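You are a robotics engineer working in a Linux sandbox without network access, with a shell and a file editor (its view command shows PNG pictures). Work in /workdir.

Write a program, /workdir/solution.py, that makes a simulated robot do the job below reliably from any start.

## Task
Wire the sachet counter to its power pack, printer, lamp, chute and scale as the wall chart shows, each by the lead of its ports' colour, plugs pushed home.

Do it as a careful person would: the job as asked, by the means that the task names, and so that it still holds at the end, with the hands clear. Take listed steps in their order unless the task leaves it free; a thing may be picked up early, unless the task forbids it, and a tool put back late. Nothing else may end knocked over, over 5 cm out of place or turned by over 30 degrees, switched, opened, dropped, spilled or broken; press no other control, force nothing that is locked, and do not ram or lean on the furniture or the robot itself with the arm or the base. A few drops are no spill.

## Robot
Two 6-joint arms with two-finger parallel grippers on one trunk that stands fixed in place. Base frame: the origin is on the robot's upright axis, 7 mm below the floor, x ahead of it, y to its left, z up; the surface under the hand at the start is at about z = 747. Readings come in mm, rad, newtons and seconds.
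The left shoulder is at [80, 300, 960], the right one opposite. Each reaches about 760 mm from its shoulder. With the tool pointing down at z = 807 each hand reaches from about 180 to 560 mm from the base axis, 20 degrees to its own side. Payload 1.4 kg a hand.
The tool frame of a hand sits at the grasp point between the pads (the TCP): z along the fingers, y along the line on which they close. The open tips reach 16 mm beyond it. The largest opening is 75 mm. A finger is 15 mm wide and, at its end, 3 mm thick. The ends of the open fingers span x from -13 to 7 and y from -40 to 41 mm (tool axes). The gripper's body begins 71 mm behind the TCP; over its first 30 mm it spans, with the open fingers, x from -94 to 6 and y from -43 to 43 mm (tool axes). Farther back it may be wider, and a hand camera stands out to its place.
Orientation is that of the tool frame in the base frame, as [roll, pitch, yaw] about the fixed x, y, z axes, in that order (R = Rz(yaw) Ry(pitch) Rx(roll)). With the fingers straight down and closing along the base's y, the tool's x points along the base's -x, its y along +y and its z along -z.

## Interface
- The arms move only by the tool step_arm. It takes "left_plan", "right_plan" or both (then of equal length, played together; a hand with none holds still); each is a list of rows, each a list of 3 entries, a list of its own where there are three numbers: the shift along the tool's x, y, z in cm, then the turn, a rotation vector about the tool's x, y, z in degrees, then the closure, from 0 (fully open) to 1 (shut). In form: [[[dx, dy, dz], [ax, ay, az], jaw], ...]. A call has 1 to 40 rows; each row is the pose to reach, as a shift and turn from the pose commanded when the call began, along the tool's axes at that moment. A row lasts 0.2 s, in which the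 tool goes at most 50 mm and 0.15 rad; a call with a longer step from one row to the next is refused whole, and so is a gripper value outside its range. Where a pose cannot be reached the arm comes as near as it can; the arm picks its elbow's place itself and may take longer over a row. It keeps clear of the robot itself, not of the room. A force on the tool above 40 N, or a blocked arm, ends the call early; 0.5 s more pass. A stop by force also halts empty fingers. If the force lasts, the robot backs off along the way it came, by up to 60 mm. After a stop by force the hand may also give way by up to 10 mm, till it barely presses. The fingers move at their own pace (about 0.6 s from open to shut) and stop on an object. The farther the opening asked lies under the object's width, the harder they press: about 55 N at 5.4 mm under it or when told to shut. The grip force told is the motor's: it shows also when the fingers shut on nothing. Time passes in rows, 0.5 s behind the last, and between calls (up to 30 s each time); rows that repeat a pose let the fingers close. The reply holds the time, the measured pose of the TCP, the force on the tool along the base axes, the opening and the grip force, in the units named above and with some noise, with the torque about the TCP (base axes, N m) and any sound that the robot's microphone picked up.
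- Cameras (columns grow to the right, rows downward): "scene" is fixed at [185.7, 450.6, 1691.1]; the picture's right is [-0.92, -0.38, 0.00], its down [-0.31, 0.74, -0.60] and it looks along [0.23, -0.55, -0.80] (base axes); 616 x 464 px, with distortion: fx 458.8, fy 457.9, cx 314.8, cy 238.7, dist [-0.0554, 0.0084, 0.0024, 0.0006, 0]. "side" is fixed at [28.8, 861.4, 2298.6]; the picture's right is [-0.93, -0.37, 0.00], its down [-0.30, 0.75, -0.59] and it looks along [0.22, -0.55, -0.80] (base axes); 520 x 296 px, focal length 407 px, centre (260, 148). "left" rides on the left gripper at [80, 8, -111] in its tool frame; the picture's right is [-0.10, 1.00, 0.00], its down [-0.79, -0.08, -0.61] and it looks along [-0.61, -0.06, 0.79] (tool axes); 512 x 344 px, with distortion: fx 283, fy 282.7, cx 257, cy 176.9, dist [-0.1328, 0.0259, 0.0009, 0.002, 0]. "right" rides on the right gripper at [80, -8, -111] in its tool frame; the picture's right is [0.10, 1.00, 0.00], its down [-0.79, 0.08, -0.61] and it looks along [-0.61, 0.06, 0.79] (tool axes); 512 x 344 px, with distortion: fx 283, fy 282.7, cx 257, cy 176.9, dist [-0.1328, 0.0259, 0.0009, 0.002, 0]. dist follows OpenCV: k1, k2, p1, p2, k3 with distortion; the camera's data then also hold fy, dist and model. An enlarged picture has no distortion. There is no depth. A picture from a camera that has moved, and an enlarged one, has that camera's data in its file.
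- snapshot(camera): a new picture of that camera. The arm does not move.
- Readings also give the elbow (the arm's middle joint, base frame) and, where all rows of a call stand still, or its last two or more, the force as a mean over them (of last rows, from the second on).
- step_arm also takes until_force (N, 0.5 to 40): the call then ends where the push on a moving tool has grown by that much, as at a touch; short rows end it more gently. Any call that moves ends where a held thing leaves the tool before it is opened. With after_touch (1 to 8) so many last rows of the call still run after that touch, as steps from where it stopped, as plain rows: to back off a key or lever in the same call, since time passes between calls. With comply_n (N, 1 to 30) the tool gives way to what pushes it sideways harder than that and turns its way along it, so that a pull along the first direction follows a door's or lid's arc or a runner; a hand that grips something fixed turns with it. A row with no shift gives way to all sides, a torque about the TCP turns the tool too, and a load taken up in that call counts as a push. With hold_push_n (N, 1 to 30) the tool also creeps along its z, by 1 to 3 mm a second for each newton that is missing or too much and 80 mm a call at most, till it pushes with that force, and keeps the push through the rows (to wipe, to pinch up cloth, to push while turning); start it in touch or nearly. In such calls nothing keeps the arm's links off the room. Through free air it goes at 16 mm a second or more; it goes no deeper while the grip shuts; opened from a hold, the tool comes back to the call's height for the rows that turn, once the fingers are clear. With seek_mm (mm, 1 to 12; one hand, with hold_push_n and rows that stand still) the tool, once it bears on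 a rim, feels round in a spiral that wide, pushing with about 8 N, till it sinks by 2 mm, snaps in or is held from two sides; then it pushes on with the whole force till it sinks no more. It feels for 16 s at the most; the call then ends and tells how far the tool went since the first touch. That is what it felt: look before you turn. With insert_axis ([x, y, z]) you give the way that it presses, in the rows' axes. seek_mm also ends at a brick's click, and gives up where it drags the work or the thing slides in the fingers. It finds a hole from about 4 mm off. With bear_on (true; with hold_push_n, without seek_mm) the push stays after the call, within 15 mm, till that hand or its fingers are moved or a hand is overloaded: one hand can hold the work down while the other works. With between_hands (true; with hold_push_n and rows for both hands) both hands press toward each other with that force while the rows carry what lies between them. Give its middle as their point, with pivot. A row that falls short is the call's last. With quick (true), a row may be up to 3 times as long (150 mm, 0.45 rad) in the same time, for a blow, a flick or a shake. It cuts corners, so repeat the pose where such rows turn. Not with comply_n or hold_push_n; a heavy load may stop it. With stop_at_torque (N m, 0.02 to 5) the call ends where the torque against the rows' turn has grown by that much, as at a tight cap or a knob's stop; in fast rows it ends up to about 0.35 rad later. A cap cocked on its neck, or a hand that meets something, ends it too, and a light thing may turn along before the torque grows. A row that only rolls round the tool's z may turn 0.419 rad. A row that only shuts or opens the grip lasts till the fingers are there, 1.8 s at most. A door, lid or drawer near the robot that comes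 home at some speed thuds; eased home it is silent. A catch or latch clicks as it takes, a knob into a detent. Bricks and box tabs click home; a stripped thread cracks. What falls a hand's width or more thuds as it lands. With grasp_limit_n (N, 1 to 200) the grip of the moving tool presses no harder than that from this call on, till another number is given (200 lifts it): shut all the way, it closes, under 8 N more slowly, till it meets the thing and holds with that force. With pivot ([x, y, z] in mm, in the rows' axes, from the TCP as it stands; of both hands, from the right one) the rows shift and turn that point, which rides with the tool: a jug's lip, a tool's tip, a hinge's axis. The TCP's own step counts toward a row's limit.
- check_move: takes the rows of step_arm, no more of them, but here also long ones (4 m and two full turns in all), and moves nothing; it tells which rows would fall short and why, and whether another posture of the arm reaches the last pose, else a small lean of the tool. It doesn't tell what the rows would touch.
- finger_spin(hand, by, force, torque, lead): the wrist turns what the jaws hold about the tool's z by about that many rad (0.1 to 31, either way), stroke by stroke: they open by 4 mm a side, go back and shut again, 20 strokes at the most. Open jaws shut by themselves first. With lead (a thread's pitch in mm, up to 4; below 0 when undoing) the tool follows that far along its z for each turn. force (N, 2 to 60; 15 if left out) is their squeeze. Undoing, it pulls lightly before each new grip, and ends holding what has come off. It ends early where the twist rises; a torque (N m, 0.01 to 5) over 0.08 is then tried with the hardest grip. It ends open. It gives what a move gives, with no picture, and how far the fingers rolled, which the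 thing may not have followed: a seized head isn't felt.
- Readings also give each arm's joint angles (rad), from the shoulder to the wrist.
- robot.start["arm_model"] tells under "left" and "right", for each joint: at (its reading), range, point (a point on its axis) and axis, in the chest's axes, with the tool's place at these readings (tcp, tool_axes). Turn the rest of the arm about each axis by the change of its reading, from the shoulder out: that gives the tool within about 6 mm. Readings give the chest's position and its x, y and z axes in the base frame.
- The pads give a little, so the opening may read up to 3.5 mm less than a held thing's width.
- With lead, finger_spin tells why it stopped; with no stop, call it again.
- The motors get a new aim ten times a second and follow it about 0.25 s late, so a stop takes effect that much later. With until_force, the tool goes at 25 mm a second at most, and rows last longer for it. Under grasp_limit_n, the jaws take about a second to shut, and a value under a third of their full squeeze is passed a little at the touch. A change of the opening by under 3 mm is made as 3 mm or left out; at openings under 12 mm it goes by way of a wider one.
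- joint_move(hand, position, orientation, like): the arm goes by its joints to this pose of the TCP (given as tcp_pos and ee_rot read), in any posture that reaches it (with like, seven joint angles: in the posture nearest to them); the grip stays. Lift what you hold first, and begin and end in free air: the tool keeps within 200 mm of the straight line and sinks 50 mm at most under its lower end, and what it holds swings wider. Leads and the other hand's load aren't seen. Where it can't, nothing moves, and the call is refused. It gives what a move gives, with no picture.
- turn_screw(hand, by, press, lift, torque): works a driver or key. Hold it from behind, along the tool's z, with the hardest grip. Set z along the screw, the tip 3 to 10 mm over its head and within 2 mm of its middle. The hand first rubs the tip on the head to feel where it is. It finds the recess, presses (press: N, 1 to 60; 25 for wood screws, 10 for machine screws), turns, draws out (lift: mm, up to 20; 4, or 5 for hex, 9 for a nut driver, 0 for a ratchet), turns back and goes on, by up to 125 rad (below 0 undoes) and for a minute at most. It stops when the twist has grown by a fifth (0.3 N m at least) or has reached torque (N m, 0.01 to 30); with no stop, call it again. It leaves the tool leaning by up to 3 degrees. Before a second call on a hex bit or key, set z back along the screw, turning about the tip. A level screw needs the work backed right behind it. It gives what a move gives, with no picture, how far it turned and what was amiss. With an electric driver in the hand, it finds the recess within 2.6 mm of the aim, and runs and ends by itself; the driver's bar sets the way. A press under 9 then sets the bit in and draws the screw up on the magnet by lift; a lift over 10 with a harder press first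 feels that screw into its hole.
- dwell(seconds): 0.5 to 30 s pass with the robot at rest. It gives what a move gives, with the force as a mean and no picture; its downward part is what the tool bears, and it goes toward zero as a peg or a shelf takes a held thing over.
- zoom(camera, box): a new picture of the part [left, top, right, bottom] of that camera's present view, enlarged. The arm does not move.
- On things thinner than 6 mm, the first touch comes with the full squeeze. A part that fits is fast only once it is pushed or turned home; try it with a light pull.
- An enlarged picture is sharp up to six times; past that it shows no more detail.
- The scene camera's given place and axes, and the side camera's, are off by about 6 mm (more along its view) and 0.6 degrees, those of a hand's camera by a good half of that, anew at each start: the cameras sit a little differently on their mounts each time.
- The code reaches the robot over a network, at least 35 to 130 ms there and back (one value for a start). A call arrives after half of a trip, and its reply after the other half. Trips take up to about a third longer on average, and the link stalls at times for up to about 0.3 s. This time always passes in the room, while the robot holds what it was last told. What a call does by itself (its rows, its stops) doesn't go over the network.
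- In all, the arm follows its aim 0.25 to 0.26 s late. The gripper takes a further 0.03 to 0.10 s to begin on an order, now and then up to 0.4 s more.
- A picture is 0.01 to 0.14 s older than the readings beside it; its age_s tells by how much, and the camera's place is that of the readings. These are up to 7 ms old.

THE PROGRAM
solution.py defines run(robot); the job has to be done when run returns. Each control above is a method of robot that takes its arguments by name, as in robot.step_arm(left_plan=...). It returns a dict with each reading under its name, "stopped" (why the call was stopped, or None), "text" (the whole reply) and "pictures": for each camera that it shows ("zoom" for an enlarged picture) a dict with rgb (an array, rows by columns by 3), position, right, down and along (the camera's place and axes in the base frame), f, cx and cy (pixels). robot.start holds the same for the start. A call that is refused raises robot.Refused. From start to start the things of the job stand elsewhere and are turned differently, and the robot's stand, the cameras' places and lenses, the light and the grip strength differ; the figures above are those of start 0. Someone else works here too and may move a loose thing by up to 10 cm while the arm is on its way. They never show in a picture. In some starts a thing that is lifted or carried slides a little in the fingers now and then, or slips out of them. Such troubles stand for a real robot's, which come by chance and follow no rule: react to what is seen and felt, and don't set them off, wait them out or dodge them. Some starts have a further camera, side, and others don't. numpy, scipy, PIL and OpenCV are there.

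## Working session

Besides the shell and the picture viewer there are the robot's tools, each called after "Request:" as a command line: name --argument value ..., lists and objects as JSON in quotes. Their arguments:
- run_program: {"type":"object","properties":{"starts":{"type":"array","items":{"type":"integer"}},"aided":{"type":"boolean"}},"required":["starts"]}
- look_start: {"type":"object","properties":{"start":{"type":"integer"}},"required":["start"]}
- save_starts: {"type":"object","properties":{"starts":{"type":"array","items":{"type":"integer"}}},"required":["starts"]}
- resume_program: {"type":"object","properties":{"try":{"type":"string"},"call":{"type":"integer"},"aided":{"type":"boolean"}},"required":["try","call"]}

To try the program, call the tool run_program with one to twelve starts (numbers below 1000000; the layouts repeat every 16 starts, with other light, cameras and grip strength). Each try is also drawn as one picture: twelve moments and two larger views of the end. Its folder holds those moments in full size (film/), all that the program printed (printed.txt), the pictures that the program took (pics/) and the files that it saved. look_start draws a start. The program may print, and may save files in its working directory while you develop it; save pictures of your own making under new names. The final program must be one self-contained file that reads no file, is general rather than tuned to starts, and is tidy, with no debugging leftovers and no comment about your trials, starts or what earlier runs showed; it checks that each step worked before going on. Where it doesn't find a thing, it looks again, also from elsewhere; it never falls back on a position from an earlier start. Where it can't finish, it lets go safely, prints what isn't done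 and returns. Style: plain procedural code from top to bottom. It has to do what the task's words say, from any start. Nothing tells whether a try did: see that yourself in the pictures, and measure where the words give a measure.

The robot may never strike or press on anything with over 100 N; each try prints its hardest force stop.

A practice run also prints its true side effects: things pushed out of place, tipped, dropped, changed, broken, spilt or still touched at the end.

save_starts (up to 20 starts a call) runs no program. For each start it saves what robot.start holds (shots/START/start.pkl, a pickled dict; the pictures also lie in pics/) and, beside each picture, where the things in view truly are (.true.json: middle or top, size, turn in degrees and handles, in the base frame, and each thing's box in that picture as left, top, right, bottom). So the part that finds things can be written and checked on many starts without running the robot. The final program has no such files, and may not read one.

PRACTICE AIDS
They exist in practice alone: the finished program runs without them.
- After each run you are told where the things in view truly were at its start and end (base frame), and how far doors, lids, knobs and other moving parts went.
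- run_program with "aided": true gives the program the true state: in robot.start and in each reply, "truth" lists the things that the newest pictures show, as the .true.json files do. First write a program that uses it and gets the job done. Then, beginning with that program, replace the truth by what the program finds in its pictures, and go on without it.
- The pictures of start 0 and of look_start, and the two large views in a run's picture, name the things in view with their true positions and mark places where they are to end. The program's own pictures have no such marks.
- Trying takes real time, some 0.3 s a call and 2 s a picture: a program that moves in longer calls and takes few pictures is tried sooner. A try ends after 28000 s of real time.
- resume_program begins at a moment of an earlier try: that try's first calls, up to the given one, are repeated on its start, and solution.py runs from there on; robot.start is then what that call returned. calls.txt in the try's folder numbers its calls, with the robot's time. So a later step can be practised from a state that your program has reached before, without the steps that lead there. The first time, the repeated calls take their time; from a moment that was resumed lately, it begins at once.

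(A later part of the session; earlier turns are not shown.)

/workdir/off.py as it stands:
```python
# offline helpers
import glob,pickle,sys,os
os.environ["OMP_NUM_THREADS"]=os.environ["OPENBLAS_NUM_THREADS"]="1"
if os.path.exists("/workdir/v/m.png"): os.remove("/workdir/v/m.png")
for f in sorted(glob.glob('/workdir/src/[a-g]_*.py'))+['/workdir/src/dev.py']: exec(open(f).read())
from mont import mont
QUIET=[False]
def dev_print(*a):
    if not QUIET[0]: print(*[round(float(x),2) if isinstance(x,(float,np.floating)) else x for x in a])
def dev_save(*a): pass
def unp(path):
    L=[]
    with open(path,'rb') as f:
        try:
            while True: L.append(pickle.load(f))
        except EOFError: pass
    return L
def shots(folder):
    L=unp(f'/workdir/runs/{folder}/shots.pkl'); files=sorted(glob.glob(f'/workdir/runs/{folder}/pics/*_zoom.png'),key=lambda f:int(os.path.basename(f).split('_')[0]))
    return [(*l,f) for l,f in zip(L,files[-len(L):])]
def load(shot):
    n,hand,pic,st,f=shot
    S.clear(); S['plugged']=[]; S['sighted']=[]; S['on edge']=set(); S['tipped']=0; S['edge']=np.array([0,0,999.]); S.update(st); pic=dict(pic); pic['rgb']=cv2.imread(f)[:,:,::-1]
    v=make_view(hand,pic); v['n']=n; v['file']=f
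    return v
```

Request:
run_program --starts '[17,20,22,23,24,26,28,31,37,41,59,75]' --aided true

```text
start 17: the program ran to its end; ended at 1130 s after 974 calls; force stops 0; side effects: none; picture: runs/028_start17/film.png
truly, at the start (base frame, mm): black lead middle [346.0, -53.0, 735.0]; black plug middle [353.0, 159.0, 738.0], turned -21.0 degrees; black plug middle [335.0, -267.0, 738.0], turned 167.0 degrees; white lead middle [366.0, -12.0, 737.0]; white plug middle [447.0, 159.0, 738.0], turned -53.0 degrees; white plug middle [399.0, -209.0, 738.0], turned -175.0 degrees; yellow lead middle [226.0, -67.0, 731.0]; yellow plug middle [265.0, 119.0, 738.0], turned -61.0 degrees; yellow plug middle [311.0, -257.0, 738.0], turned -143.0 degrees; red lead middle [455.0, -9.0, 736.0]; red plug middle [497.0, 183.0, 738.0], turned -39.0 degrees; red plug middle [525.0, -208.0, 738.0], turned -155.0 degrees; blue lead middle [490.0, -92.0, 735.0]; blue plug middle [508.0, 125.0, 738.0], turned -5.0 degrees; blue plug middle [472.0, -308.0, 738.0], turned 175.0 degrees; large check weight middle [502.0, 449.0, 764.0], turned 4.0 degrees
truly, at the end (base frame, mm): black lead middle [406.0, 197.0, 751.0]; black plug middle [503.0, 306.0, 772.0], turned -86.0 degrees; black plug middle [517.0, 109.0, 772.0], turned -86.0 degrees; white lead middle [413.0, 147.0, 748.0]; white plug middle [510.0, 204.0, 772.0], turned -86.0 degrees; white plug middle [520.0, 59.0, 772.0], turned -86.0 degrees; yellow lead middle [423.0, -93.0, 752.0]; yellow plug middle [527.0, 9.0, 772.0], turned -86.0 degrees; yellow plug middle [539.0, -160.0, 772.0], turned -86.0 degrees; red lead middle [436.0, -159.0, 752.0]; red plug middle [530.0, -41.0,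 772.0], turned -85.0 degrees; red plug middle [545.0, -247.0, 772.0], turned -87.0 degrees; blue lead middle [457.0, -243.0, 749.0]; blue plug middle [533.0, -91.0, 771.0], turned -85.0 degrees; blue plug middle [553.0, -365.0, 772.0], turned -86.0 degrees; large check weight middle [506.0, 395.0, 764.0], turned 4.0 degrees
home 10 plugged 10 setbacks 1

start 20: the program ran to its end; ended at 3147 s after 2611 calls; force stops 0; side effects: none; picture: runs/028_start20/film.png
truly, at the start (base frame, mm): black lead middle [275.0, 197.0, 739.0]; black plug middle [337.0, 383.0, 743.0], turned -54.0 degrees; black plug middle [296.0, -15.0, 743.0], turned -174.0 degrees; white lead middle [426.0, 105.0, 742.0]; white plug middle [369.0, 289.0, 743.0], turned 48.0 degrees; white plug middle [413.0, -107.0, 743.0], turned -180.0 degrees; yellow lead middle [196.0, -22.0, 738.0]; yellow plug middle [250.0, 186.0, 743.0], turned -8.0 degrees; yellow plug middle [221.0, -216.0, 743.0], turned -129.0 degrees; red lead middle [438.0, 47.0, 740.0]; red plug middle [462.0, 262.0, 743.0], turned -13.0 degrees; red plug middle [455.0, -169.0, 743.0], turned -168.0 degrees; blue lead middle [447.0, 134.0, 739.0]; blue plug middle [405.0, 347.0, 743.0], turned 13.0 degrees; blue plug middle [462.0, -81.0, 743.0], turned 174.0 degrees; large check weight middle [460.0, 463.0, 769.0], turned 3.0 degrees
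truly, at the end (base frame, mm): black lead middle [358.0, 267.0, 756.0]; black plug middle [456.0, 375.0, 777.0], turned -87.0 degrees; black plug middle [468.0, 177.0, 777.0], turned -86.0 degrees; white lead middle [357.0, 191.0, 754.0]; white plug middle [462.0, 272.0, 776.0], turned -88.0 degrees; white plug middle [471.0, 127.0, 776.0], turned -86.0 degrees; yellow lead middle [378.0, 16.0, 756.0]; yellow plug middle [476.0, 78.0, 776.0], turned -87.0 degrees; yellow plug middle [486.0, -92.0, 777.0], turned -86.0 degrees; red lead middle [302.0, 185.0, 748.0]; red plug middle [336.0, 81.0, 745.0], turned 155.0 degrees; red plug middle [265.0, 58.0, 744.0], turned -176.0 degrees; blue lead middle [402.0, -170.0, 754.0]; blue plug middle [481.0, -23.0, 776.0], turned -85.0 degrees; blue plug middle [498.0, -296.0, 777.0], turned -88.0 degrees; large check weight middle [460.0, 463.0, 769.0], turned 3.0 degrees
home 8 plugged 8 setbacks 5

start 22: the program ran to its end; ended at 996 s after 873 calls; force stops 0; side effects: none; picture: runs/028_start22/film.png
truly, at the start (base frame, mm): black lead middle [436.0, 150.0, 747.0]; black plug middle [407.0, 349.0, 749.0], turned -25.0 degrees; black plug middle [536.0, -37.0, 749.0], turned -146.0 degrees; white lead middle [377.0, 47.0, 748.0]; white plug middle [362.0, 240.0, 749.0], turned 6.0 degrees; white plug middle [485.0, -115.0, 749.0], turned -121.0 degrees; yellow lead middle [280.0, 48.0, 746.0]; yellow plug middle [280.0, 248.0, 749.0], turned -41.0 degrees; yellow plug middle [368.0, -147.0, 749.0], turned -145.0 degrees; red lead middle [479.0, 2.0, 746.0]; red plug middle [361.0, 181.0, 752.0], turned 44.0 degrees; red plug middle [543.0, -203.0, 749.0], turned -167.0 degrees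; blue lead middle [376.0, 21.0, 745.0]; blue plug middle [333.0, 232.0, 749.0], turned 19.0 degrees; blue plug middle [411.0, -193.0, 749.0], turned -168.0 degrees; large check weight middle [438.0, 487.0, 775.0], turned 13.0 degrees
truly, at the end (base frame, mm): black lead middle [370.0, 288.0, 767.0]; black plug middle [448.0, 399.0, 783.0], turned -77.0 degrees; black plug middle [494.0, 206.0, 783.0], turned -77.0 degrees; white lead middle [386.0, 200.0, 760.0]; white plug middle [472.0, 298.0, 782.0], turned -75.0 degrees; white plug middle [505.0, 157.0, 783.0], turned -75.0 degrees; yellow lead middle [432.0, -2.0, 762.0]; yellow plug middle [520.0, 109.0, 783.0], turned -76.0 degrees; yellow plug middle [559.0, -56.0, 783.0], turned -76.0 degrees; red lead middle [454.0, -63.0, 762.0]; red plug middle [531.0, 61.0, 783.0], turned -78.0 degrees; red plug middle [579.0, -141.0, 783.0], turned -76.0 degrees; blue lead middle [488.0, -148.0, 764.0]; blue plug middle [542.0, 12.0, 783.0], turned -76.0 degrees; blue plug middle [606.0, -255.0, 783.0], turned -77.0 degrees; large check weight middle [438.0, 487.0, 775.0], turned 13.0 degrees
home 10 plugged 10 setbacks 0

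start 23: the program ran to its end; ended at 1082 s after 915 calls; force stops 0; side effects: none; picture: runs/028_start23/film.png
truly, at the start (base frame, mm): black lead middle [423.0, 242.0, 753.0]; black plug middle [415.0, 429.0, 755.0], turned 53.0 degrees; black plug middle [317.0, 62.0, 755.0], turned 142.0 degrees; white lead middle [394.0, 228.0, 752.0]; white plug middle [376.0, 422.0, 755.0], turned -21.0 degrees; white plug middle [450.0, 38.0, 755.0], turned -174.0 degrees; yellow lead middle [246.0, 99.0, 751.0]; yellow plug middle [291.0, 270.0, 755.0], turned -64.0 degrees; yellow plug middle [350.0, -77.0, 755.0], turned -126.0 degrees; red lead middle [493.0, 92.0, 751.0]; red plug middle [494.0, 308.0, 755.0], turned -4.0 degrees; red plug middle [548.0, -115.0, 755.0], turned -153.0 degrees; blue lead middle [375.0, 150.0, 751.0]; blue plug middle [289.0, 341.0, 755.0], turned 43.0 degrees; blue plug middle [433.0, -53.0, 755.0], turned -142.0 degrees; large check weight middle [457.0, 573.0, 780.0], turned 9.0 degrees
truly, at the end (base frame, mm): black lead middle [373.0, 376.0, 770.0]; black plug middle [460.0, 485.0, 788.0], turned -79.0 degrees; black plug middle [491.0, 289.0, 788.0], turned -82.0 degrees; white lead middle [378.0, 298.0, 766.0]; white plug middle [475.0, 383.0, 788.0], turned -82.0 degrees; white plug middle [498.0, 240.0, 788.0], turned -81.0 degrees; yellow lead middle [411.0, 93.0, 768.0]; yellow plug middle [508.0, 191.0, 788.0], turned -82.0 degrees; yellow plug middle [534.0, 23.0, 788.0], turned -81.0 degrees; red lead middle [441.0, 18.0, 766.0]; red plug middle [516.0, 141.0, 788.0], turned -81.0 degrees; red plug middle [547.0, -63.0, 788.0], turned -82.0 degrees; blue lead middle [465.0, -48.0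, 770.0]; blue plug middle [522.0, 92.0, 789.0], turned -81.0 degrees; blue plug middle [564.0, -180.0, 788.0], turned -80.0 degrees; large check weight middle [457.0, 573.0, 780.0], turned 9.0 degrees
home 10 plugged 10 setbacks 0

start 24: the program ran to its end; ended at 1364 s after 1225 calls; force stops 0; side effects: none; picture: runs/028_start24/film.png
truly, at the start (base frame, mm): black lead middle [398.0, 79.0, 742.0]; black plug middle [350.0, 282.0, 745.0], turned 43.0 degrees; black plug middle [396.0, -135.0, 745.0], turned 174.0 degrees; white lead middle [383.0, 79.0, 741.0]; white plug middle [396.0, 294.0, 745.0], turned -3.0 degrees; white plug middle [371.0, -136.0, 745.0], turned 177.0 degrees; yellow lead middle [218.0, -87.0, 742.0]; yellow plug middle [269.0, 107.0, 745.0], turned -38.0 degrees; yellow plug middle [289.0, -280.0, 745.0], turned -152.0 degrees; red lead middle [451.0, -81.0, 742.0]; red plug middle [438.0, 136.0, 745.0], turned 0.0 degrees; red plug middle [432.0, -293.0, 745.0], turned 158.0 degrees; blue lead middle [381.0, -59.0, 744.0]; blue plug middle [328.0, 112.0, 746.0], turned 61.0 degrees; blue plug middle [382.0, -265.0, 745.0], turned -162.0 degrees; large check weight middle [420.0, 395.0, 771.0], turned 7.0 degrees
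truly, at the end (base frame, mm): black lead middle [332.0, 210.0, 759.0]; black plug middle [421.0, 307.0, 779.0], turned -83.0 degrees; black plug middle [445.0, 110.0, 779.0], turned -84.0 degrees; white lead middle [337.0, 148.0, 760.0]; white plug middle [432.0, 205.0, 779.0], turned -85.0 degrees; white plug middle [451.0, 61.0, 778.0], turned -83.0 degrees; yellow lead middle [363.0, -94.0, 758.0]; yellow plug middle [460.0, 11.0, 779.0], turned -83.0 degrees; yellow plug middle [480.0, -158.0, 779.0], turned -83.0 degrees; red lead middle [391.0, -151.0, 757.0]; red plug middle [466.0, -38.0, 779.0], turned -84.0 degrees; red plug middle [491.0, -244.0, 779.0], turned -83.0 degrees; blue lead middle [400.0, -232.0, 755.0]; blue plug middle [471.0, -88.0, 778.0], turned -83.0 degrees; blue plug middle [504.0, -361.0, 779.0], turned -84.0 degrees; large check weight middle [420.0, 395.0, 771.0], turned 7.0 degrees
home 10 plugged 10 setbacks 3

start 26: the program ran to its end; ended at 1099 s after 938 calls; force stops 0; side effects: none; picture: runs/028_start26/film.png
truly, at the start (base frame, mm): black lead middle [276.0, 40.0, 736.0]; black plug middle [308.0, 248.0, 737.0], turned -15.0 degrees; black plug middle [330.0, -157.0, 738.0], turned -142.0 degrees; white lead middle [460.0, 3.0, 734.0]; white plug middle [481.0, 214.0, 737.0], turned 18.0 degrees; white plug middle [459.0, -211.0, 737.0], turned -171.0 degrees; yellow lead middle [269.0, 5.0, 733.0]; yellow plug middle [268.0, 220.0, 737.0], turned -12.0 degrees; yellow plug middle [267.0, -210.0, 737.0], turned 170.0 degrees; red lead middle [440.0, 142.0, 733.0]; red plug middle [413.0, 355.0, 737.0], turned 16.0 degrees; red plug middle [408.0, -70.0, 737.0], turned 161.0 degrees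; blue lead middle [358.0, -20.0, 733.0]; blue plug middle [368.0, 197.0, 737.0], turned -3.0 degrees; blue plug middle [348.0, -237.0, 737.0], turned 177.0 degrees
truly, at the end (base frame, mm): black lead middle [400.0, 288.0, 753.0]; black plug middle [511.0, 380.0, 771.0], turned -93.0 degrees; black plug middle [500.0, 182.0, 771.0], turned -93.0 degrees; white lead middle [397.0, 232.0, 752.0]; white plug middle [505.0, 277.0, 771.0], turned -94.0 degrees; white plug middle [497.0, 133.0, 770.0], turned -93.0 degrees; yellow lead middle [382.0, 6.0, 751.0]; yellow plug middle [497.0, 82.0, 771.0], turned -93.0 degrees; yellow plug middle [488.0, -87.0, 771.0], turned -93.0 degrees; red lead middle [386.0, -71.0, 752.0]; red plug middle [494.0, 33.0, 771.0], turned -91.0 degrees; red plug middle [483.0, -174.0, 771.0], turned 89.0 degrees; blue lead middle [390.0, -150.0, 754.0]; blue plug middle [490.0, -18.0, 771.0], turned -92.0 degrees; blue plug middle [476.0, -292.0, 771.0], turned -93.0 degrees; large check weight middle [525.0, 468.0, 763.0], turned -3.0 degrees
home 10 plugged 10 setbacks 1

start 28: the program ran to its end; ended at 1081 s after 925 calls; force stops 0; side effects: none; picture: runs/028_start28/film.png
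truly, at the start (base frame, mm): black lead middle [342.0, 70.0, 749.0]; black plug middle [375.0, 283.0, 752.0], turned -9.0 degrees; black plug middle [308.0, -143.0, 752.0], turned 171.0 degrees; white lead middle [406.0, -111.0, 748.0]; white plug middle [390.0, 103.0, 752.0], turned 8.0 degrees; white plug middle [387.0, -325.0, 752.0], turned 171.0 degrees; yellow lead middle [270.0, -100.0, 748.0]; yellow plug middle [269.0, 115.0, 752.0], turned -12.0 degrees; yellow plug middle [293.0, -314.0, 752.0], turned 178.0 degrees; red lead middle [452.0, -95.0, 748.0]; red plug middle [431.0, 116.0, 752.0], turned 27.0 degrees; red plug middle [409.0, -304.0, 752.0], turned 161.0 degrees; blue lead middle [348.0, -20.0, 750.0]; blue plug middle [306.0, 181.0, 752.0], turned 22.0 degrees; blue plug middle [347.0, -230.0, 752.0], turned 174.0 degrees; large check weight middle [461.0, 370.0, 777.0], turned 3.0 degrees
truly, at the end (base frame, mm): black lead middle [364.0, 212.0, 769.0]; black plug middle [457.0, 282.0, 785.0], turned -87.0 degrees; black plug middle [466.0, 85.0, 785.0], turned -89.0 degrees; white lead middle [385.0, 127.0, 767.0]; white plug middle [461.0, 179.0, 785.0], turned -87.0 degrees; white plug middle [468.0, 34.0, 786.0], turned 93.0 degrees; yellow lead middle [368.0, -104.0, 765.0]; yellow plug middle [474.0, -15.0, 786.0], turned -87.0 degrees; yellow plug middle [482.0, -185.0, 785.0], turned -87.0 degrees; red lead middle [396.0, -163.0, 765.0]; red plug middle [477.0, -65.0, 785.0], turned -87.0 degrees; red plug middle [487.0, -272.0, 785.0], turned -87.0 degrees; blue lead middle [402.0, -243.0, 765.0]; blue plug middle [478.0, -115.0, 785.0], turned -87.0 degrees; blue plug middle [492.0, -389.0, 785.0], turned -89.0 degrees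; large check weight middle [461.0, 370.0, 777.0], turned 3.0 degrees
home 10 plugged 10 setbacks 0

start 31: the program ran to its end; ended at 1243 s after 1091 calls; force stops 0; side effects: none; picture: runs/028_start31/film.png
truly, at the start (base frame, mm): black lead middle [319.0, 50.0, 750.0]; black plug middle [342.0, 263.0, 752.0], turned -2.0 degrees; black plug middle [328.0, -162.0, 752.0], turned -163.0 degrees; white lead middle [405.0, -115.0, 748.0]; white plug middle [366.0, 94.0, 752.0], turned 11.0 degrees; white plug middle [377.0, -320.0, 752.0], turned 157.0 degrees; yellow lead middle [246.0, -88.0, 748.0]; yellow plug middle [282.0, 119.0, 752.0], turned -28.0 degrees; yellow plug middle [303.0, -290.0, 752.0], turned -142.0 degrees; red lead middle [454.0, -89.0, 748.0]; red plug middle [430.0, 127.0, 752.0], turned 6.0 degrees; red plug middle [452.0, -305.0, 752.0], turned 171.0 degrees; blue lead middle [325.0, -53.0, 749.0]; blue plug middle [286.0, 160.0, 754.0], turned 14.0 degrees; blue plug middle [342.0, -270.0, 752.0], turned -179.0 degrees; large check weight middle [464.0, 374.0, 777.0], turned 3.0 degrees
truly, at the end (base frame, mm): black lead middle [360.0, 181.0, 765.0]; black plug middle [459.0, 286.0, 785.0], turned -87.0 degrees; black plug middle [469.0, 88.0, 785.0], turned -87.0 degrees; white lead middle [362.0, 124.0, 763.0]; white plug middle [464.0, 183.0, 785.0], turned -87.0 degrees; white plug middle [472.0, 38.0, 785.0], turned -87.0 degrees; yellow lead middle [371.0, -103.0, 765.0]; yellow plug middle [477.0, -12.0, 785.0], turned -87.0 degrees; yellow plug middle [486.0, -182.0, 785.0], turned -87.0 degrees; red lead middle [384.0, -181.0, 763.0]; red plug middle [479.0, -62.0, 785.0], turned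 -87.0 degrees; red plug middle [491.0, -269.0, 785.0], turned -87.0 degrees; blue lead middle [401.0, -254.0, 766.0]; blue plug middle [482.0, -112.0, 785.0], turned -87.0 degrees; blue plug middle [496.0, -386.0, 785.0], turned -88.0 degrees; large check weight middle [464.0, 374.0, 777.0], turned 3.0 degrees
home 10 plugged 10 setbacks 1

start 37: the program ran to its end; ended at 1182 s after 977 calls; force stops 0; side effects: none; picture: runs/028_start37/film.png
truly, at the start (base frame, mm): black lead middle [270.0, 15.0, 746.0]; black plug middle [326.0, 224.0, 748.0], turned -14.0 degrees; black plug middle [231.0, -196.0, 748.0], turned 176.0 degrees; white lead middle [397.0, -49.0, 744.0]; white plug middle [421.0, 165.0, 748.0], turned -7.0 degrees; white plug middle [372.0, -263.0, 748.0], turned 173.0 degrees; yellow lead middle [268.0, -96.0, 745.0]; yellow plug middle [279.0, 121.0, 748.0], turned -3.0 degrees; red lead middle [412.0, 37.0, 747.0]; red plug middle [504.0, 226.0, 748.0], turned -28.0 degrees; red plug middle [435.0, -155.0, 749.0], turned -141.0 degrees; blue lead middle [374.0, -92.0, 745.0]; blue plug middle [369.0, 118.0, 748.0], turned 29.0 degrees; blue plug middle [285.0, -267.0, 748.0], turned 107.0 degrees; large check weight middle [528.0, 357.0, 774.0], turned -6.0 degrees; large check weight middle [533.0, 411.0, 774.0], turned -6.0 degrees
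truly, at the end (base frame, mm): black lead middle [396.0, 183.0, 761.0]; black plug middle [510.0, 271.0, 782.0], turned -96.0 degrees; black plug middle [491.0, 73.0, 782.0], turned -95.0 degrees; white lead middle [384.0, 94.0, 759.0]; white plug middle [499.0, 168.0, 782.0], turned -95.0 degrees; white plug middle [485.0, 23.0, 781.0], turned -93.0 degrees; yellow lead middle [366.0, -94.0, 763.0]; yellow plug middle [483.0, -26.0, 782.0], turned -96.0 degrees; yellow plug middle [467.0, -196.0, 782.0], turned -96.0 degrees; red lead middle [366.0, -184.0, 762.0]; red plug middle [478.0, -76.0, 782.0], turned -95.0 degrees; red plug middle [458.0, -282.0, 782.0], turned -95.0 degrees; blue lead middle [383.0, -246.0, 768.0]; blue plug middle [473.0, -126.0, 782.0], turned -95.0 degrees; blue plug middle [446.0, -399.0, 782.0], turned -98.0 degrees; large check weight middle [528.0, 357.0, 774.0], turned -6.0 degrees
home 10 plugged 10 setbacks 0

start 41: the program ran to its end; ended at 1233 s after 1042 calls; force stops 2, the hardest at 59 N; side effects: none; picture: runs/028_start41/film.png
truly, at the start (base frame, mm): black lead middle [373.0, 165.0, 738.0]; black plug middle [377.0, 362.0, 742.0], turned 36.0 degrees; black plug middle [297.0, -33.0, 742.0], turned 162.0 degrees; white lead middle [398.0, 125.0, 740.0]; white plug middle [448.0, 331.0, 742.0], turned -12.0 degrees; white plug middle [427.0, -74.0, 742.0], turned -138.0 degrees; yellow lead middle [283.0, 36.0, 738.0]; yellow plug middle [305.0, 247.0, 742.0], turned -8.0 degrees; yellow plug middle [357.0, -152.0, 742.0], turned -134.0 degrees; red lead middle [485.0, 174.0, 739.0]; red plug middle [482.0, 388.0, 742.0], turned 1.0 degrees; red plug middle [429.0, -29.0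, 742.0], turned 152.0 degrees; blue lead middle [489.0, 42.0, 738.0]; blue plug middle [468.0, 258.0, 742.0], turned 6.0 degrees; blue plug middle [510.0, -175.0, 742.0], turned -174.0 degrees; large check weight middle [476.0, 524.0, 768.0], turned 6.0 degrees
truly, at the end (base frame, mm): black lead middle [381.0, 329.0, 756.0]; black plug middle [475.0, 436.0, 775.0], turned -84.0 degrees; black plug middle [495.0, 238.0, 775.0], turned -84.0 degrees; white lead middle [382.0, 260.0, 754.0]; white plug middle [485.0, 333.0, 776.0], turned -86.0 degrees; white plug middle [498.0, 188.0, 775.0], turned -82.0 degrees; yellow lead middle [406.0, 43.0, 755.0]; yellow plug middle [507.0, 139.0, 776.0], turned -84.0 degrees; yellow plug middle [523.0, -30.0, 776.0], turned -84.0 degrees; red lead middle [417.0, -17.0, 754.0]; red plug middle [511.0, 89.0, 776.0], turned -85.0 degrees; red plug middle [532.0, -117.0, 776.0], turned -84.0 degrees; blue lead middle [438.0, -105.0, 756.0]; blue plug middle [516.0, 40.0, 776.0], turned -84.0 degrees; blue plug middle [543.0, -234.0, 776.0], turned -84.0 degrees; large check weight middle [476.0, 524.0, 768.0], turned 6.0 degrees
home 10 plugged 10 setbacks 0

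start 59: the program ran to its end; ended at 1582 s after 1351 calls; force stops 1, the hardest at 40 N; side effects: chute lead a on the floor; chute lead b on the floor; picture: runs/028_start59/film.png
truly, at the start (base frame, mm): black lead middle [384.0, 93.0, 746.0]; black plug middle [364.0, 287.0, 749.0], turned -18.0 degrees; black plug middle [351.0, -115.0, 750.0], turned 157.0 degrees; white lead middle [438.0, 28.0, 745.0]; white plug middle [438.0, 221.0, 750.0], turned -29.0 degrees; white plug middle [419.0, -183.0, 749.0], turned 162.0 degrees; yellow lead middle [281.0, -45.0, 745.0]; yellow plug middle [254.0, 169.0, 749.0], turned -11.0 degrees; yellow plug middle [312.0, -260.0, 749.0], turned -170.0 degrees; red lead middle [503.0, -73.0, 745.0]; red plug middle [506.0, 145.0, 749.0], turned -1.0 degrees; red plug middle [501.0, -291.0, 749.0], turned 178.0 degrees; blue lead middle [380.0, -7.0, 746.0]; blue plug middle [408.0, 208.0, 750.0], turned -12.0 degrees; blue plug middle [374.0, -224.0, 749.0], turned -180.0 degrees; large check weight middle [511.0, 410.0, 775.0], turned 2.0 degrees
truly, at the end (base frame, mm): black lead middle [411.0, 207.0, 765.0]; black plug middle [505.0, 322.0, 783.0], turned -88.0 degrees; black plug middle [511.0, 124.0, 783.0], turned -89.0 degrees; white lead middle [412.0, 158.0, 757.0]; white plug middle [508.0, 219.0, 782.0], turned -88.0 degrees; white plug middle [513.0, 74.0, 782.0], turned -88.0 degrees; yellow lead middle [409.0, -66.0, 762.0]; yellow plug middle [517.0, 24.0, 783.0], turned -88.0 degrees; yellow plug middle [522.0, -146.0, 782.0], turned -88.0 degrees; red lead middle [324.0, 230.0, 5.0]; red plug middle [284.0, 151.0, 9.0], turned 90.0 degrees; blue lead middle [433.0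, -212.0, 761.0]; blue plug middle [520.0, -76.0, 783.0], turned -87.0 degrees; blue plug middle [529.0, -351.0, 783.0], turned -88.0 degrees; large check weight middle [511.0, 410.0, 775.0], turned 2.0 degrees; large check weight middle [510.0, 464.0, 775.0], turned 2.0 degrees
home 8 plugged 8 setbacks 14

start 75: the program ran to its end; ended at 1514 s after 1242 calls; force stops 0; side effects: none; picture: runs/028_start75/film.png
truly, at the start (base frame, mm): black lead middle [384.0, 93.0, 746.0]; black plug middle [364.0, 287.0, 749.0], turned -18.0 degrees; black plug middle [351.0, -115.0, 750.0], turned 157.0 degrees; white lead middle [438.0, 28.0, 745.0]; white plug middle [438.0, 221.0, 750.0], turned -29.0 degrees; white plug middle [419.0, -183.0, 749.0], turned 162.0 degrees; yellow lead middle [281.0, -45.0, 745.0]; yellow plug middle [312.0, -260.0, 749.0], turned -170.0 degrees; red lead middle [503.0, -73.0, 745.0]; red plug middle [506.0, 145.0, 749.0], turned -1.0 degrees; red plug middle [501.0, -291.0, 749.0], turned 178.0 degrees; blue lead middle [380.0, -7.0, 746.0]; blue plug middle [408.0, 208.0, 750.0], turned -12.0 degrees; blue plug middle [374.0, -224.0, 749.0], turned -180.0 degrees; large check weight middle [511.0, 410.0, 775.0], turned 2.0 degrees; large check weight middle [510.0, 464.0, 775.0], turned 2.0 degrees
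truly, at the end (base frame, mm): black lead middle [435.0, 172.0, 764.0]; black plug middle [504.0, 321.0, 782.0], turned -85.0 degrees; black plug middle [511.0, 123.0, 782.0], turned -85.0 degrees; white lead middle [427.0, 113.0, 766.0]; white plug middle [508.0, 218.0, 783.0], turned 94.0 degrees; white plug middle [512.0, 72.0, 782.0], turned 97.0 degrees; yellow lead middle [409.0, -69.0, 761.0]; yellow plug middle [516.0, 24.0, 782.0], turned -88.0 degrees; yellow plug middle [523.0, -146.0, 782.0], turned -88.0 degrees; red lead middle [416.0, -132.0, 761.0]; red plug middle [519.0, -26.0, 783.0], turned -88.0 degrees; red plug middle [525.0, -233.0, 782.0], turned -88.0 degrees; blue lead middle [433.0, -213.0, 767.0]; blue plug middle [520.0, -76.0, 782.0], turned -88.0 degrees; blue plug middle [529.0, -351.0, 783.0], turned -87.0 degrees; large check weight middle [511.0, 410.0, 775.0], turned 2.0 degrees
home 10 plugged 10 setbacks 2
```

```bash
cd /workdir && cat mv.sh lg.sh mp.py; ./mv.sh 028_start59 | cut -c1-170 | head -50
```

```text
#!/bin/bash
# mv.sh run [first] [last]: the moves and setbacks, short
N=200 ./lg.sh $1 "MOVE\|TROUBLE" 130 $2 $3 | sed -e 's/ grip.*\]//' -e 's/[()]//g' -e 's/\.\]/]/g' -e 's/MOVE \(.\)[a-z]*/\1/' -e 's/behind \([0-9]*\)\(\.0\)\?/b\1/' -e 's/, /,/g' -e 's/\],\[/>/' -e 's/\[\[//' -e 's/\]\]//' -e 's/TROUBLE/!/' -e 's/the //g' -e 's/ lead does not lie as it seemed to/ MOVED/' -e 's/fingers do not hold/MISS/' | awk '/!/{k=$0; sub(/^[^!]*/,"",k); if (k!=last || k !~ /no lead/) printf " %s", k; last=k; next} {last=""; printf "\n%s", $0}' | head -${N:-45}; echo
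#!/bin/bash
# lg.sh run pattern [width] [first call] [last call]   (never more than 70 lines)
awk -F'[|\\]]' -v a=${4:-0} -v b=${5:-999999} '$2>=a && $2<=b' runs/$1/log.txt | grep -h "$2" | sed -e 's/  */ /g' -e 's/\[ /[/g' -e 's/ \]/]/g' -e 's/\(\.[0-9]\)[0-9]\([] ]\)/\1\2/g' -e 's/array//g' -e 's/\.,/,/g' -e 's/^\[[0-9.]*|/[/' | cut -c1-${3:-150} | head -${N:-70}
# mp.py run:n,n,...  -> maps (photo + clouds), cropped
import sys,cv2,numpy as np,glob,os
if os.path.exists('v/m.png'): os.remove('v/m.png')
ims=[]; both=os.environ.get('B','1')=='1'; sc=float(os.environ.get('SC','0.8'))
for a in sys.argv[1:]:
    r,ns=a.split(':'); fs=sorted(glob.glob(f'runs/{r}/dbg/*_map.jpg')); ids=[int(os.path.basename(f)[:4]) for f in fs]
    pick=[]
    for part in ns.split(','):
        if '-' in part: lo,hi=map(int,part.split('-')); pick+=[i for i,n in enumerate(ids) if lo<=n<=hi]
        else: pick.append(int(np.argmin(np.abs(np.array(ids)-int(part)))))
    for i in pick:
        im=cv2.imread(fs[i]); A,B=im[:,130:1010].copy(),im[:,1210:2090]
        cv2.putText(A,'%s:%d'%(r.split('start')[1],ids[i]),(4,300),0,0.7,(0,255,255),2)
        ims+=[A,B] if both else [A]
while len(ims)%2: ims.append(ims[0]*0)
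cv2.imwrite('v/m.png',cv2.resize(np.vstack([np.hstack(ims[i:i+2]) for i in range(0,len(ims),2)]),None,fx=sc,fy=sc,interpolation=cv2.INTER_AREA))

[100] r red 8 b0 -39,-312,-90>-130,-335,-20 102  ! MISS red lead
[132] r red 8 b75 -29,-241,-80>-163,-336,-80 55  ! MISS red lead
[168] r red 8 b120 -34,-191,-81>-170,-181,-60 56  ! MISS red lead
[203] l red 8 b180 -30,-135,-90>-221,-208,-80 67  ! MISS red lead
[237] l red 3 b75 -30,49,86>-203,41,80 73  ! MISS red lead
[275] r red 8 b45 -24,-269,-76>-132,-370,-20 80  ! MISS red lead
[311] l red 8 b225 -30,-89,-90>-249,-138,-80 81  ! MISS red lead
[345] r red 3 b135 -30,-10,92>-253,-93,80 103  ! MISS red lead
[379] l red 3 b45 -22,79,87>-202,146,100 171 
[415] l white 6 b135 -86,89,74>-193,178,40 126 
[454] l white 6 b0 -126,264,15 4 
[508] l white 1 b0 -123,-86,-80>-90,-35,-80 86 
[547] l white 1 b210 -196,140,-114>-106,247,-80 54 
[584] l white 1 b246 -119,105,-93>-113,132,-80 86 
[626] l white 1 b0 -111,61,-85>-190,65,20 87 
[670] l white 1 b0 -183,-2,-65 77 
[732] l black 5 b0 -161,272,70 87 
[780] r blue 9 b0 -162,-231,-90 87 s12
[849] r blue 4 b195 -91,-178,94>-116,-352,100 45  ! no room to take blue lead
[878] r blue 4 b150 -90,-127,90>-196,-283,80 66 
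[924] r blue 4 b0 -161,-144,60 2 
[981] l black 0 b0 -89,-85,-85 42 
[1028] r yellow 2 b0 -279,146,75 110 
[1084] r yellow 7 b0 -229,-319,-80 6  ! no lead can be taken as it lies
```

```bash
cd /workdir && ./mv.sh 028_start20 | cut -c1-150 | head -80
```

```text
[103] l black 5 b0 -130,313,30 129 
[158] l black 0 b0 -201,-44,-95 19 
[208] r red 8 b45 -58,-203,-84>-132,-246,-60 133 
[244] r red 8 b45 -135,-250,-61>-164,-181,-40 26 
[283] r red 8 b45 -167,-182,-41>-184,-306,-40 25 
[320] r red 8 b45 -186,-316,-58>-124,-331,-40 25 
[359] r red 8 b45 -124,-335,-46>-115,-260,0 30 
[399] r red 8 b45 -115,-262,-0>-172,-149,60 39 
[436] r red 8 b90 -218,-154,-29>-219,-227,-40 33 
[475] r red 8 b60 -198,-254,-31>-196,-346,-40 29 
[515] r red 8 b45 -187,-361,-42>-182,-266,-100 40 
[553] r red 8 b105 -254,-229,-66>-248,-282,-80 36 
[592] r red 8 b0 -218,-382,-65>-150,-185,-40 37  ! another lead is in way of red one
[620] r red 8 b75 -248,-315,-75>-147,-287,-40 100 
[660] r blue 9 b0 -37,-160,-80>-90,-260,0 119 
[699] r blue 9 b0 -89,-268,-15 2 
[757] r blue 4 b180 -101,-170,79>-201,-312,80 68  ! MISS blue lead
[790] r blue 4 b255 -105,-249,100>-126,-361,100 74 
[827] r blue 4 b180 -141,-279,56>-201,-387,80 37 
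[864] r blue 4 b120 -211,-308,76>-170,-264,60 35 
[902] r blue 4 b150 -180,-287,66>-200,-310,0 52 
[939] r blue 4 b0 -96,-216,60 38 s24
[991] l white 6 b0 -112,163,90 98 s-12 ! white plug sits askew in fingers
[1038] l white 6 b0 -58,205,30 2 
[1102] l white 1 b165 -117,-28,-93>-192,158,-60 38 
[1140] l white 1 b0 -142,4,-50 2 
[1190] r yellow 7 b0 -286,-280,-40>-170,-110,80 196 
[1228] r yellow 7 b0 -162,-124,45 2 
[1280] r yellow 2 b0 -243,121,80 8 
[1331] r red 8 b150 -222,-293,-79>-256,-137,-80 242 
[1371] r red 3 b165 -190,-123,-8>-239,-172,80 225 
[1413] r red 3 b165 -242,-168,56>-232,-178,60 265 
[1452] r red 8 b120 -287,-325,-81>-251,-192,-80 275 
[1491] l red 3 b150 -205,-83,6>-204,-158,100 349  ! no room to take red lead
[1519] r red 8 b90 -300,-240,-74>-226,-121,-80 384 
[1556] l red 8 b105 -261,-114,-93>-208,-57,-80 436 
[1594] l red 3 b90 -220,-66,-101>-185,68,-120 493 
[1633] r red 3 b45 -219,32,-112>-222,-66,-100 551 
[1671] l red 3 b75 -222,-26,-114>-192,55,-120 565 
[1710] l red 3 b90 -189,58,-146>-214,-46,-100 648 
[1750] l red 3 b75 -238,-55,-98>-217,-161,-100 669 
[1792] r red 8 b45 -237,-180,-65>-178,-266,-80 697 
[1831] r red 3 b120 -102,-72,-49>-211,-67,-80 735  ! red MOVED
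[1861] l red 3 b165 -144,-58,20>-225,-116,20 809 
```

```bash
cd /workdir && ./lg.sh 028_start59 "mount\|cal \|down\|shut\|laid\|>>\|again\|MOVE" 190 0 420 | grep -v "check" | head -70; B=0 SC=0.6 python3 mp.py 028_start59:100,345,379,415
```

```text
[8] mount left [-0. -0. 0. 0.1 1.5 -0.7] 0.38
[46] mount right [-0. -0. 0. -1.1 -1.4 -0.2] 0.5
[80] cal [0.0 533.1 14.4 777.0 100. 50. -0. -50. -100. 297.8 194.9 -169.9 -256.9 -375.0] [0.9 -0.2 -0.2 -2.7 -0.8 -1.7 0.0 -0.2 -0.1 0.1] [-1.6 -0.0 0.3 -0.4 -1.0 -0.7 -0.1 -0.2 -0.0 0.1]
[100] MOVE right red 8 behind 0 [([-39, -312, -90.]), ([-130, -335, -20.])] grip [0. 0.4 -0.9] 102 
[103] again [-4.9 -2. -2.] 50.0
[108] down [-0.3 0.4 -0.1 -3.8 -0.2 -0.9]
[109] shut 0.0 0.37
[132] MOVE right red 8 behind 75.0 [([-29, -241, -80.]), ([-163, -336, -80.])] grip [-0. 0.4 -0.9] 55 
[137] again [-9.0 2.7 0.6] 50.0
[142] down [0.8 1.0 0.3 -3.9 -0.9 -0.6]
[144] down [0.7 0.2 0.2 -0.4 0.0 -0.6]
[145] shut 0.0 0.74
[168] MOVE right red 8 behind 120.0 [([-34, -191, -81.]), ([-170, -181, -60.])] grip [-0. 0.4 -0.9] 56 
[173] again [-8.9 3.0 -0.2] 44.79
[179] down [0.4 0.0 0.6 -2.4 0.8 -0.5]
[180] shut 0.0 1.38
[203] MOVE left red 8 behind 180.0 [([-30, -135, -90.]), ([-221, -208, -80.])] grip [0.3 0.4 -0.9] 67 
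[207] again [3.6 0.4 3.2] 34.48
[213] down [0.1 -0.2 -0.1 -1.4 -0.6 0.4]
[214] shut 0.0 0.98
[237] MOVE left red 3 behind 75.0 [([-30, 49, 86.]), ([-203, 41, 80.])] grip [-0. -0.4 -0.9] 73 
[243] again [-5.8 3.3 2.1] 33.9
[251] down [-1.0 0.6 -0.6 -0.4 -0.6 0.8]
[252] shut 0.0 -0.88
[275] MOVE right red 8 behind 45.0 [([-24, -269, -76.]), ([-132, -370, -20.])] grip [0.3 0.4 -0.9] 80 
[278] again [-1.3 -0.8 0.9] 50.0
[283] down [0.3 0.4 0.2 -3.9 -0.2 -0.9]
[287] down [0.2 0.1 0.3 0.8 0.3 -1.0]
[288] shut 0.0 0.72
[311] MOVE left red 8 behind 225.0 [([-30, -89, -90.]), ([-249, -138, -80.])] grip [0.3 0.4 -0.9] 81 
[314] again [6.8 2.2 -0.0] 31.9
[321] down [-0.3 0.4 -0.6 -1.8 0.5 0.6]
[322] shut 0.0 4.5
[345] MOVE right red 3 behind 135.0 [([-30, -10, 92.]), ([-253, -93, 80.])] grip [0. -0.4 -0.9] 103 
[348] again [0.0 4.0 -1.3] 37.44
[355] down [0.8 0.3 0.3 -0.8 2.1 -0.4]
[356] shut 0.0 -3.18
[379] MOVE left red 3 behind 45.0 [([-22, 79, 87.]), ([-202, 146, 100.])] grip [-0. -0.4 -0.9] 171 
[382] again [-2.4 0.4 -0.7] 34.07
[387] down [-0.1 -0.1 -0.2 -1.4 -0.9 0.3]
[388] shut 2.1 1.14
[393] laid [0.2 0.4 0.3 -0.8 0.8 0.7] 2.1
[415] MOVE left white 6 behind 135.0 [([-86, 89, 74.]), ([-193, 178, 40.])] grip [0.3 -0. -1.] 126 
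```

View /workdir/v/m.png

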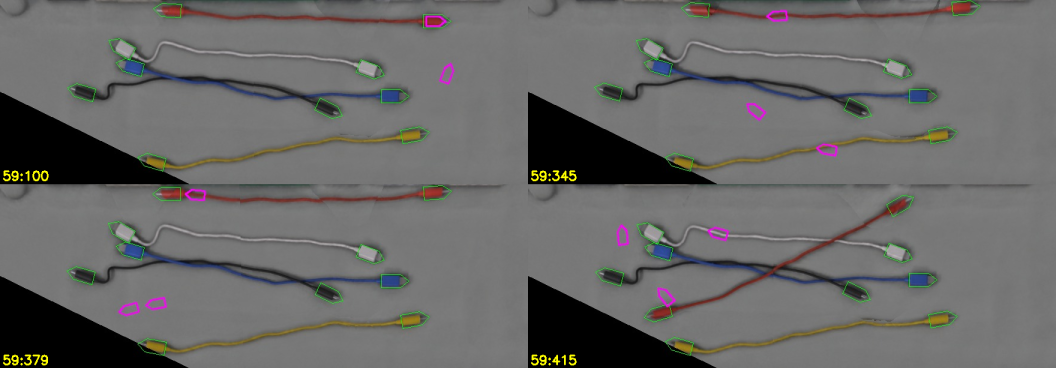

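```bash
cd /workdir && B=0 SC=0.6 python3 mp.py 028_start59:454,508,547,584,626,670,732,780
```

```text
(no output)
```

View /workdir/v/m.png

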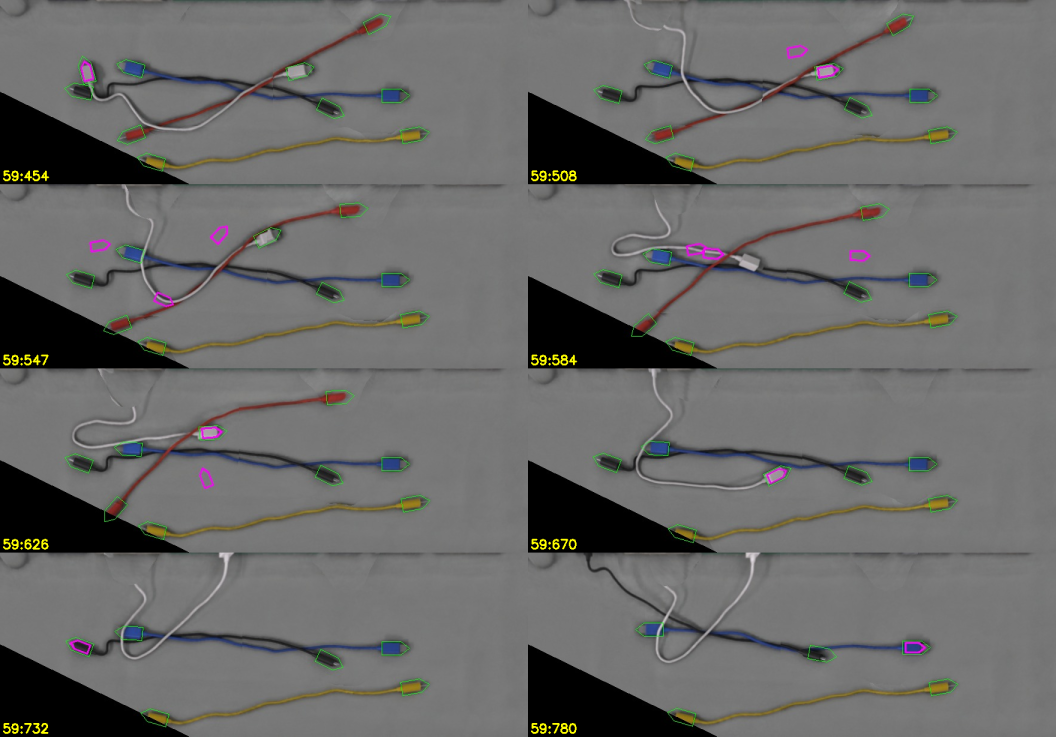

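```bash
cd /workdir && ./lg.sh 028_start59 "  end" 170 379 415; cat t46.py | head -60; cat t47.py
```

```text
[379] end red 8 [-18. -313.] True 0 {} 80 [('r', 120.0, False, 98), ('r', 120.0, False, 94)]
[379] end red 3 [-20. 124.] True 0 {} 100 [('r', 45.0, False, 72), ('l', 45.0, False, 71)]
[379] end white 6 [-84. 203.] True 0 {} 142 []
[379] end white 1 [-120. -203.] True 0 {} 162 [('l', 0, True, 25), ('l', 0, True, 28)]
[379] end black 5 [-156. 269.] True 0 {'blue': (156, 170)} 222 [('l', 0, True, 5), ('l', 0, True, 8)]
[379] end blue 9 [-165. -242.] True 0 {'black': (151, 156)} 224 [('r', 0, True, 7), ('r', 0, True, 10)]
[379] end black 0 [-185. -135.] True 0 {'blue': (260, 274)} 242 []
[379] end blue 4 [-115. 187.] True 0 {'black': (284, 289)} 244 []
[379] end yellow 7 [-230. -276.] True 0 {} 256 [('r', 0, True, 63), ('r', 0, True, 66)]
[379] end yellow 2 [-275. 150.] True 0 {} 276 [('r', 0, True, 13), ('r', 0, True, 16)]
[415] end white 6 [-87. 201.] True 0 {'red': (315, 331)} 88 [('l', 60.0, False, 39), ('l', 135.0, False, 38)]
[415] end white 1 [-118. -203.] True 0 {'red': (99, 115)} 108 [('l', 0, True, 82), ('l', 0, True, 85)]
[415] end red 8 [-40. -207.] True 0 {} 120 []
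[415] end red 3 [-217. 184.] True 0 {} 140 [('r', 0, True, 21), ('r', 0, True, 21)]
[415] end yellow 7 [-230. -274.] True 0 {} 162 [('r', 0, True, 63), ('r', 0, True, 66)]
[415] end black 5 [-158. 268.] True 0 {'red': (288, 293), 'blue': (158, 169)} 168 [('l', 0, True, 5), ('l', 0, True, 8)]
[415] end blue 9 [-163. -242.] True 0 {'black': (151, 156), 'red': (253, 258)} 170 [('r', 0, True, 7), ('r', 0, True, 10)]
[415] end yellow 2 [-274. 152.] True 0 {} 182 [('r', 0, True, 16), ('r', 0, True, 16)]
[415] end black 0 [-182. -132.] True 0 {'red': (132, 137), 'blue': (256, 267)} 188 [('l', 0, True, 115)]
[415] end blue 4 [-116. 186.] True 0 {'black': (284, 289), 'red': (182, 187)} 190 []
# planner on cached surveys: run:n,n or run:lo-hi
from off import *
import time
QUIET[0]=os.environ.get('V')!='1'; ims=[]
for a in sys.argv[1:]:
    folder,ns=a.split(':'); D=pickle.load(open(f'cache/{folder}.pkl','rb')); pick=[]
    for part in ns.split(','):
        lo,hi=(list(map(int,part.split('-')))*2)[:2]; pick+=[d for d in D if lo<=d['n']<=hi]
    S.clear(); S.update(D[0]['S']); plan_spots(); keep={k:S[k] for k in ('spots','handy')}
    for d in pick:
        S.clear(); S.update(d['S']); S.update(keep); S['on edge']={int(x) for x in os.environ.get('EDGE','')}; S['surveys']=2*int(os.environ.get('TIPPED',0)); t=time.time(); crossings=lambda e,L,C:e['over']
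        import off; off.crossings=crossings
        if os.environ.get('FRESH'): S['tried']=S['tried'][-1:]
        m=next_move(d['ends'],None,d['clouds']); t=time.time()-t
        im=np.full((320,900,3),150,np.uint8); px=lambda p:np.int32(np.c_[400-p[:,1],-p[:,0]])
        yy,xx=np.mgrid[:320,:900]; im[to_edge(np.dstack([-yy,400-xx]))<0]=60
        for c,rgb in zip(COLOURS,[(0,0,0),(255,255,255),(0,220,255),(0,0,255),(255,60,0)]):
            for p in px(d['clouds'][c]): cv2.circle(im,tuple(map(int,p)),1,rgb,-1)
        txt='%s:%d %.0fs '%(folder[2]+'/'+folder[9:],d['n'],t)
        if m:
            txt+='%s %s%d b%d c%d'%(m['hand'][0],m['colour'][:3],m['port'],m['behind'],m['cost']-m['turn'])
            T=m['target'] if m['target'] is not None else lying(*cord_start(m['port'])[:2],0)
            l=dragged(m['line'][::3],round((m['behind']-m['hidden'])/15),bool(ports_of(m['colour'])),(T-m['thing'])[None,:2,3],wrap(np.array([heading_of(T)-heading_of(m['thing'])])))[0]
            cv2.polylines(im,[px(l)],False,(0,255,0),3); cv2.circle(im,tuple(map(int,px(l)[0])),8,(0,255,0),-1)
            p,q=px(np.array([m['thing'][:2,3],T[:2,3]])); cv2.arrowedLine(im,tuple(map(int,p)),tuple(map(int,q)),(255,0,255),3)
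        cv2.putText(im,txt,(4,310),0,1,(0,255,255),2); im[-2:]=0; im[:,-2:]=0; ims.append(im)
while len(ims)%4: ims.append(ims[0]*0)
cv2.imwrite('v/m.png',cv2.resize(np.vstack([np.hstack(ims[i:i+4]) for i in range(0,len(ims),4)]),None,fx=0.42,fy=0.42,interpolation=cv2.INTER_AREA))
import glob,re,collections,sys
T=collections.defaultdict(list)
for f in sorted(glob.glob('runs/02[%s]_*/log.txt'%sys.argv[1])):
    key=None
    for l in open(f):
        if 'MOVE' in l:
            m=re.search(r'behind ([\d.]+).*grip \[(.*)\]',l); g=[float(x) for x in m[2].split()]; key=(abs(g[0]),abs(g[1])) if float(m[1]) else None
        elif ' shut ' in l and key: T[key].append(float(l.split()[2]))
for k in sorted(T): print(k,len(T[k]),'miss',sum(w<1.2 for w in T[k]),sorted(T[k])[::max(1,len(T[k])//14)])
```

```bash
cd /workdir && B=0 SC=0.6 python3 mp.py 028_start20:208-660
```

```text
(no output)
```

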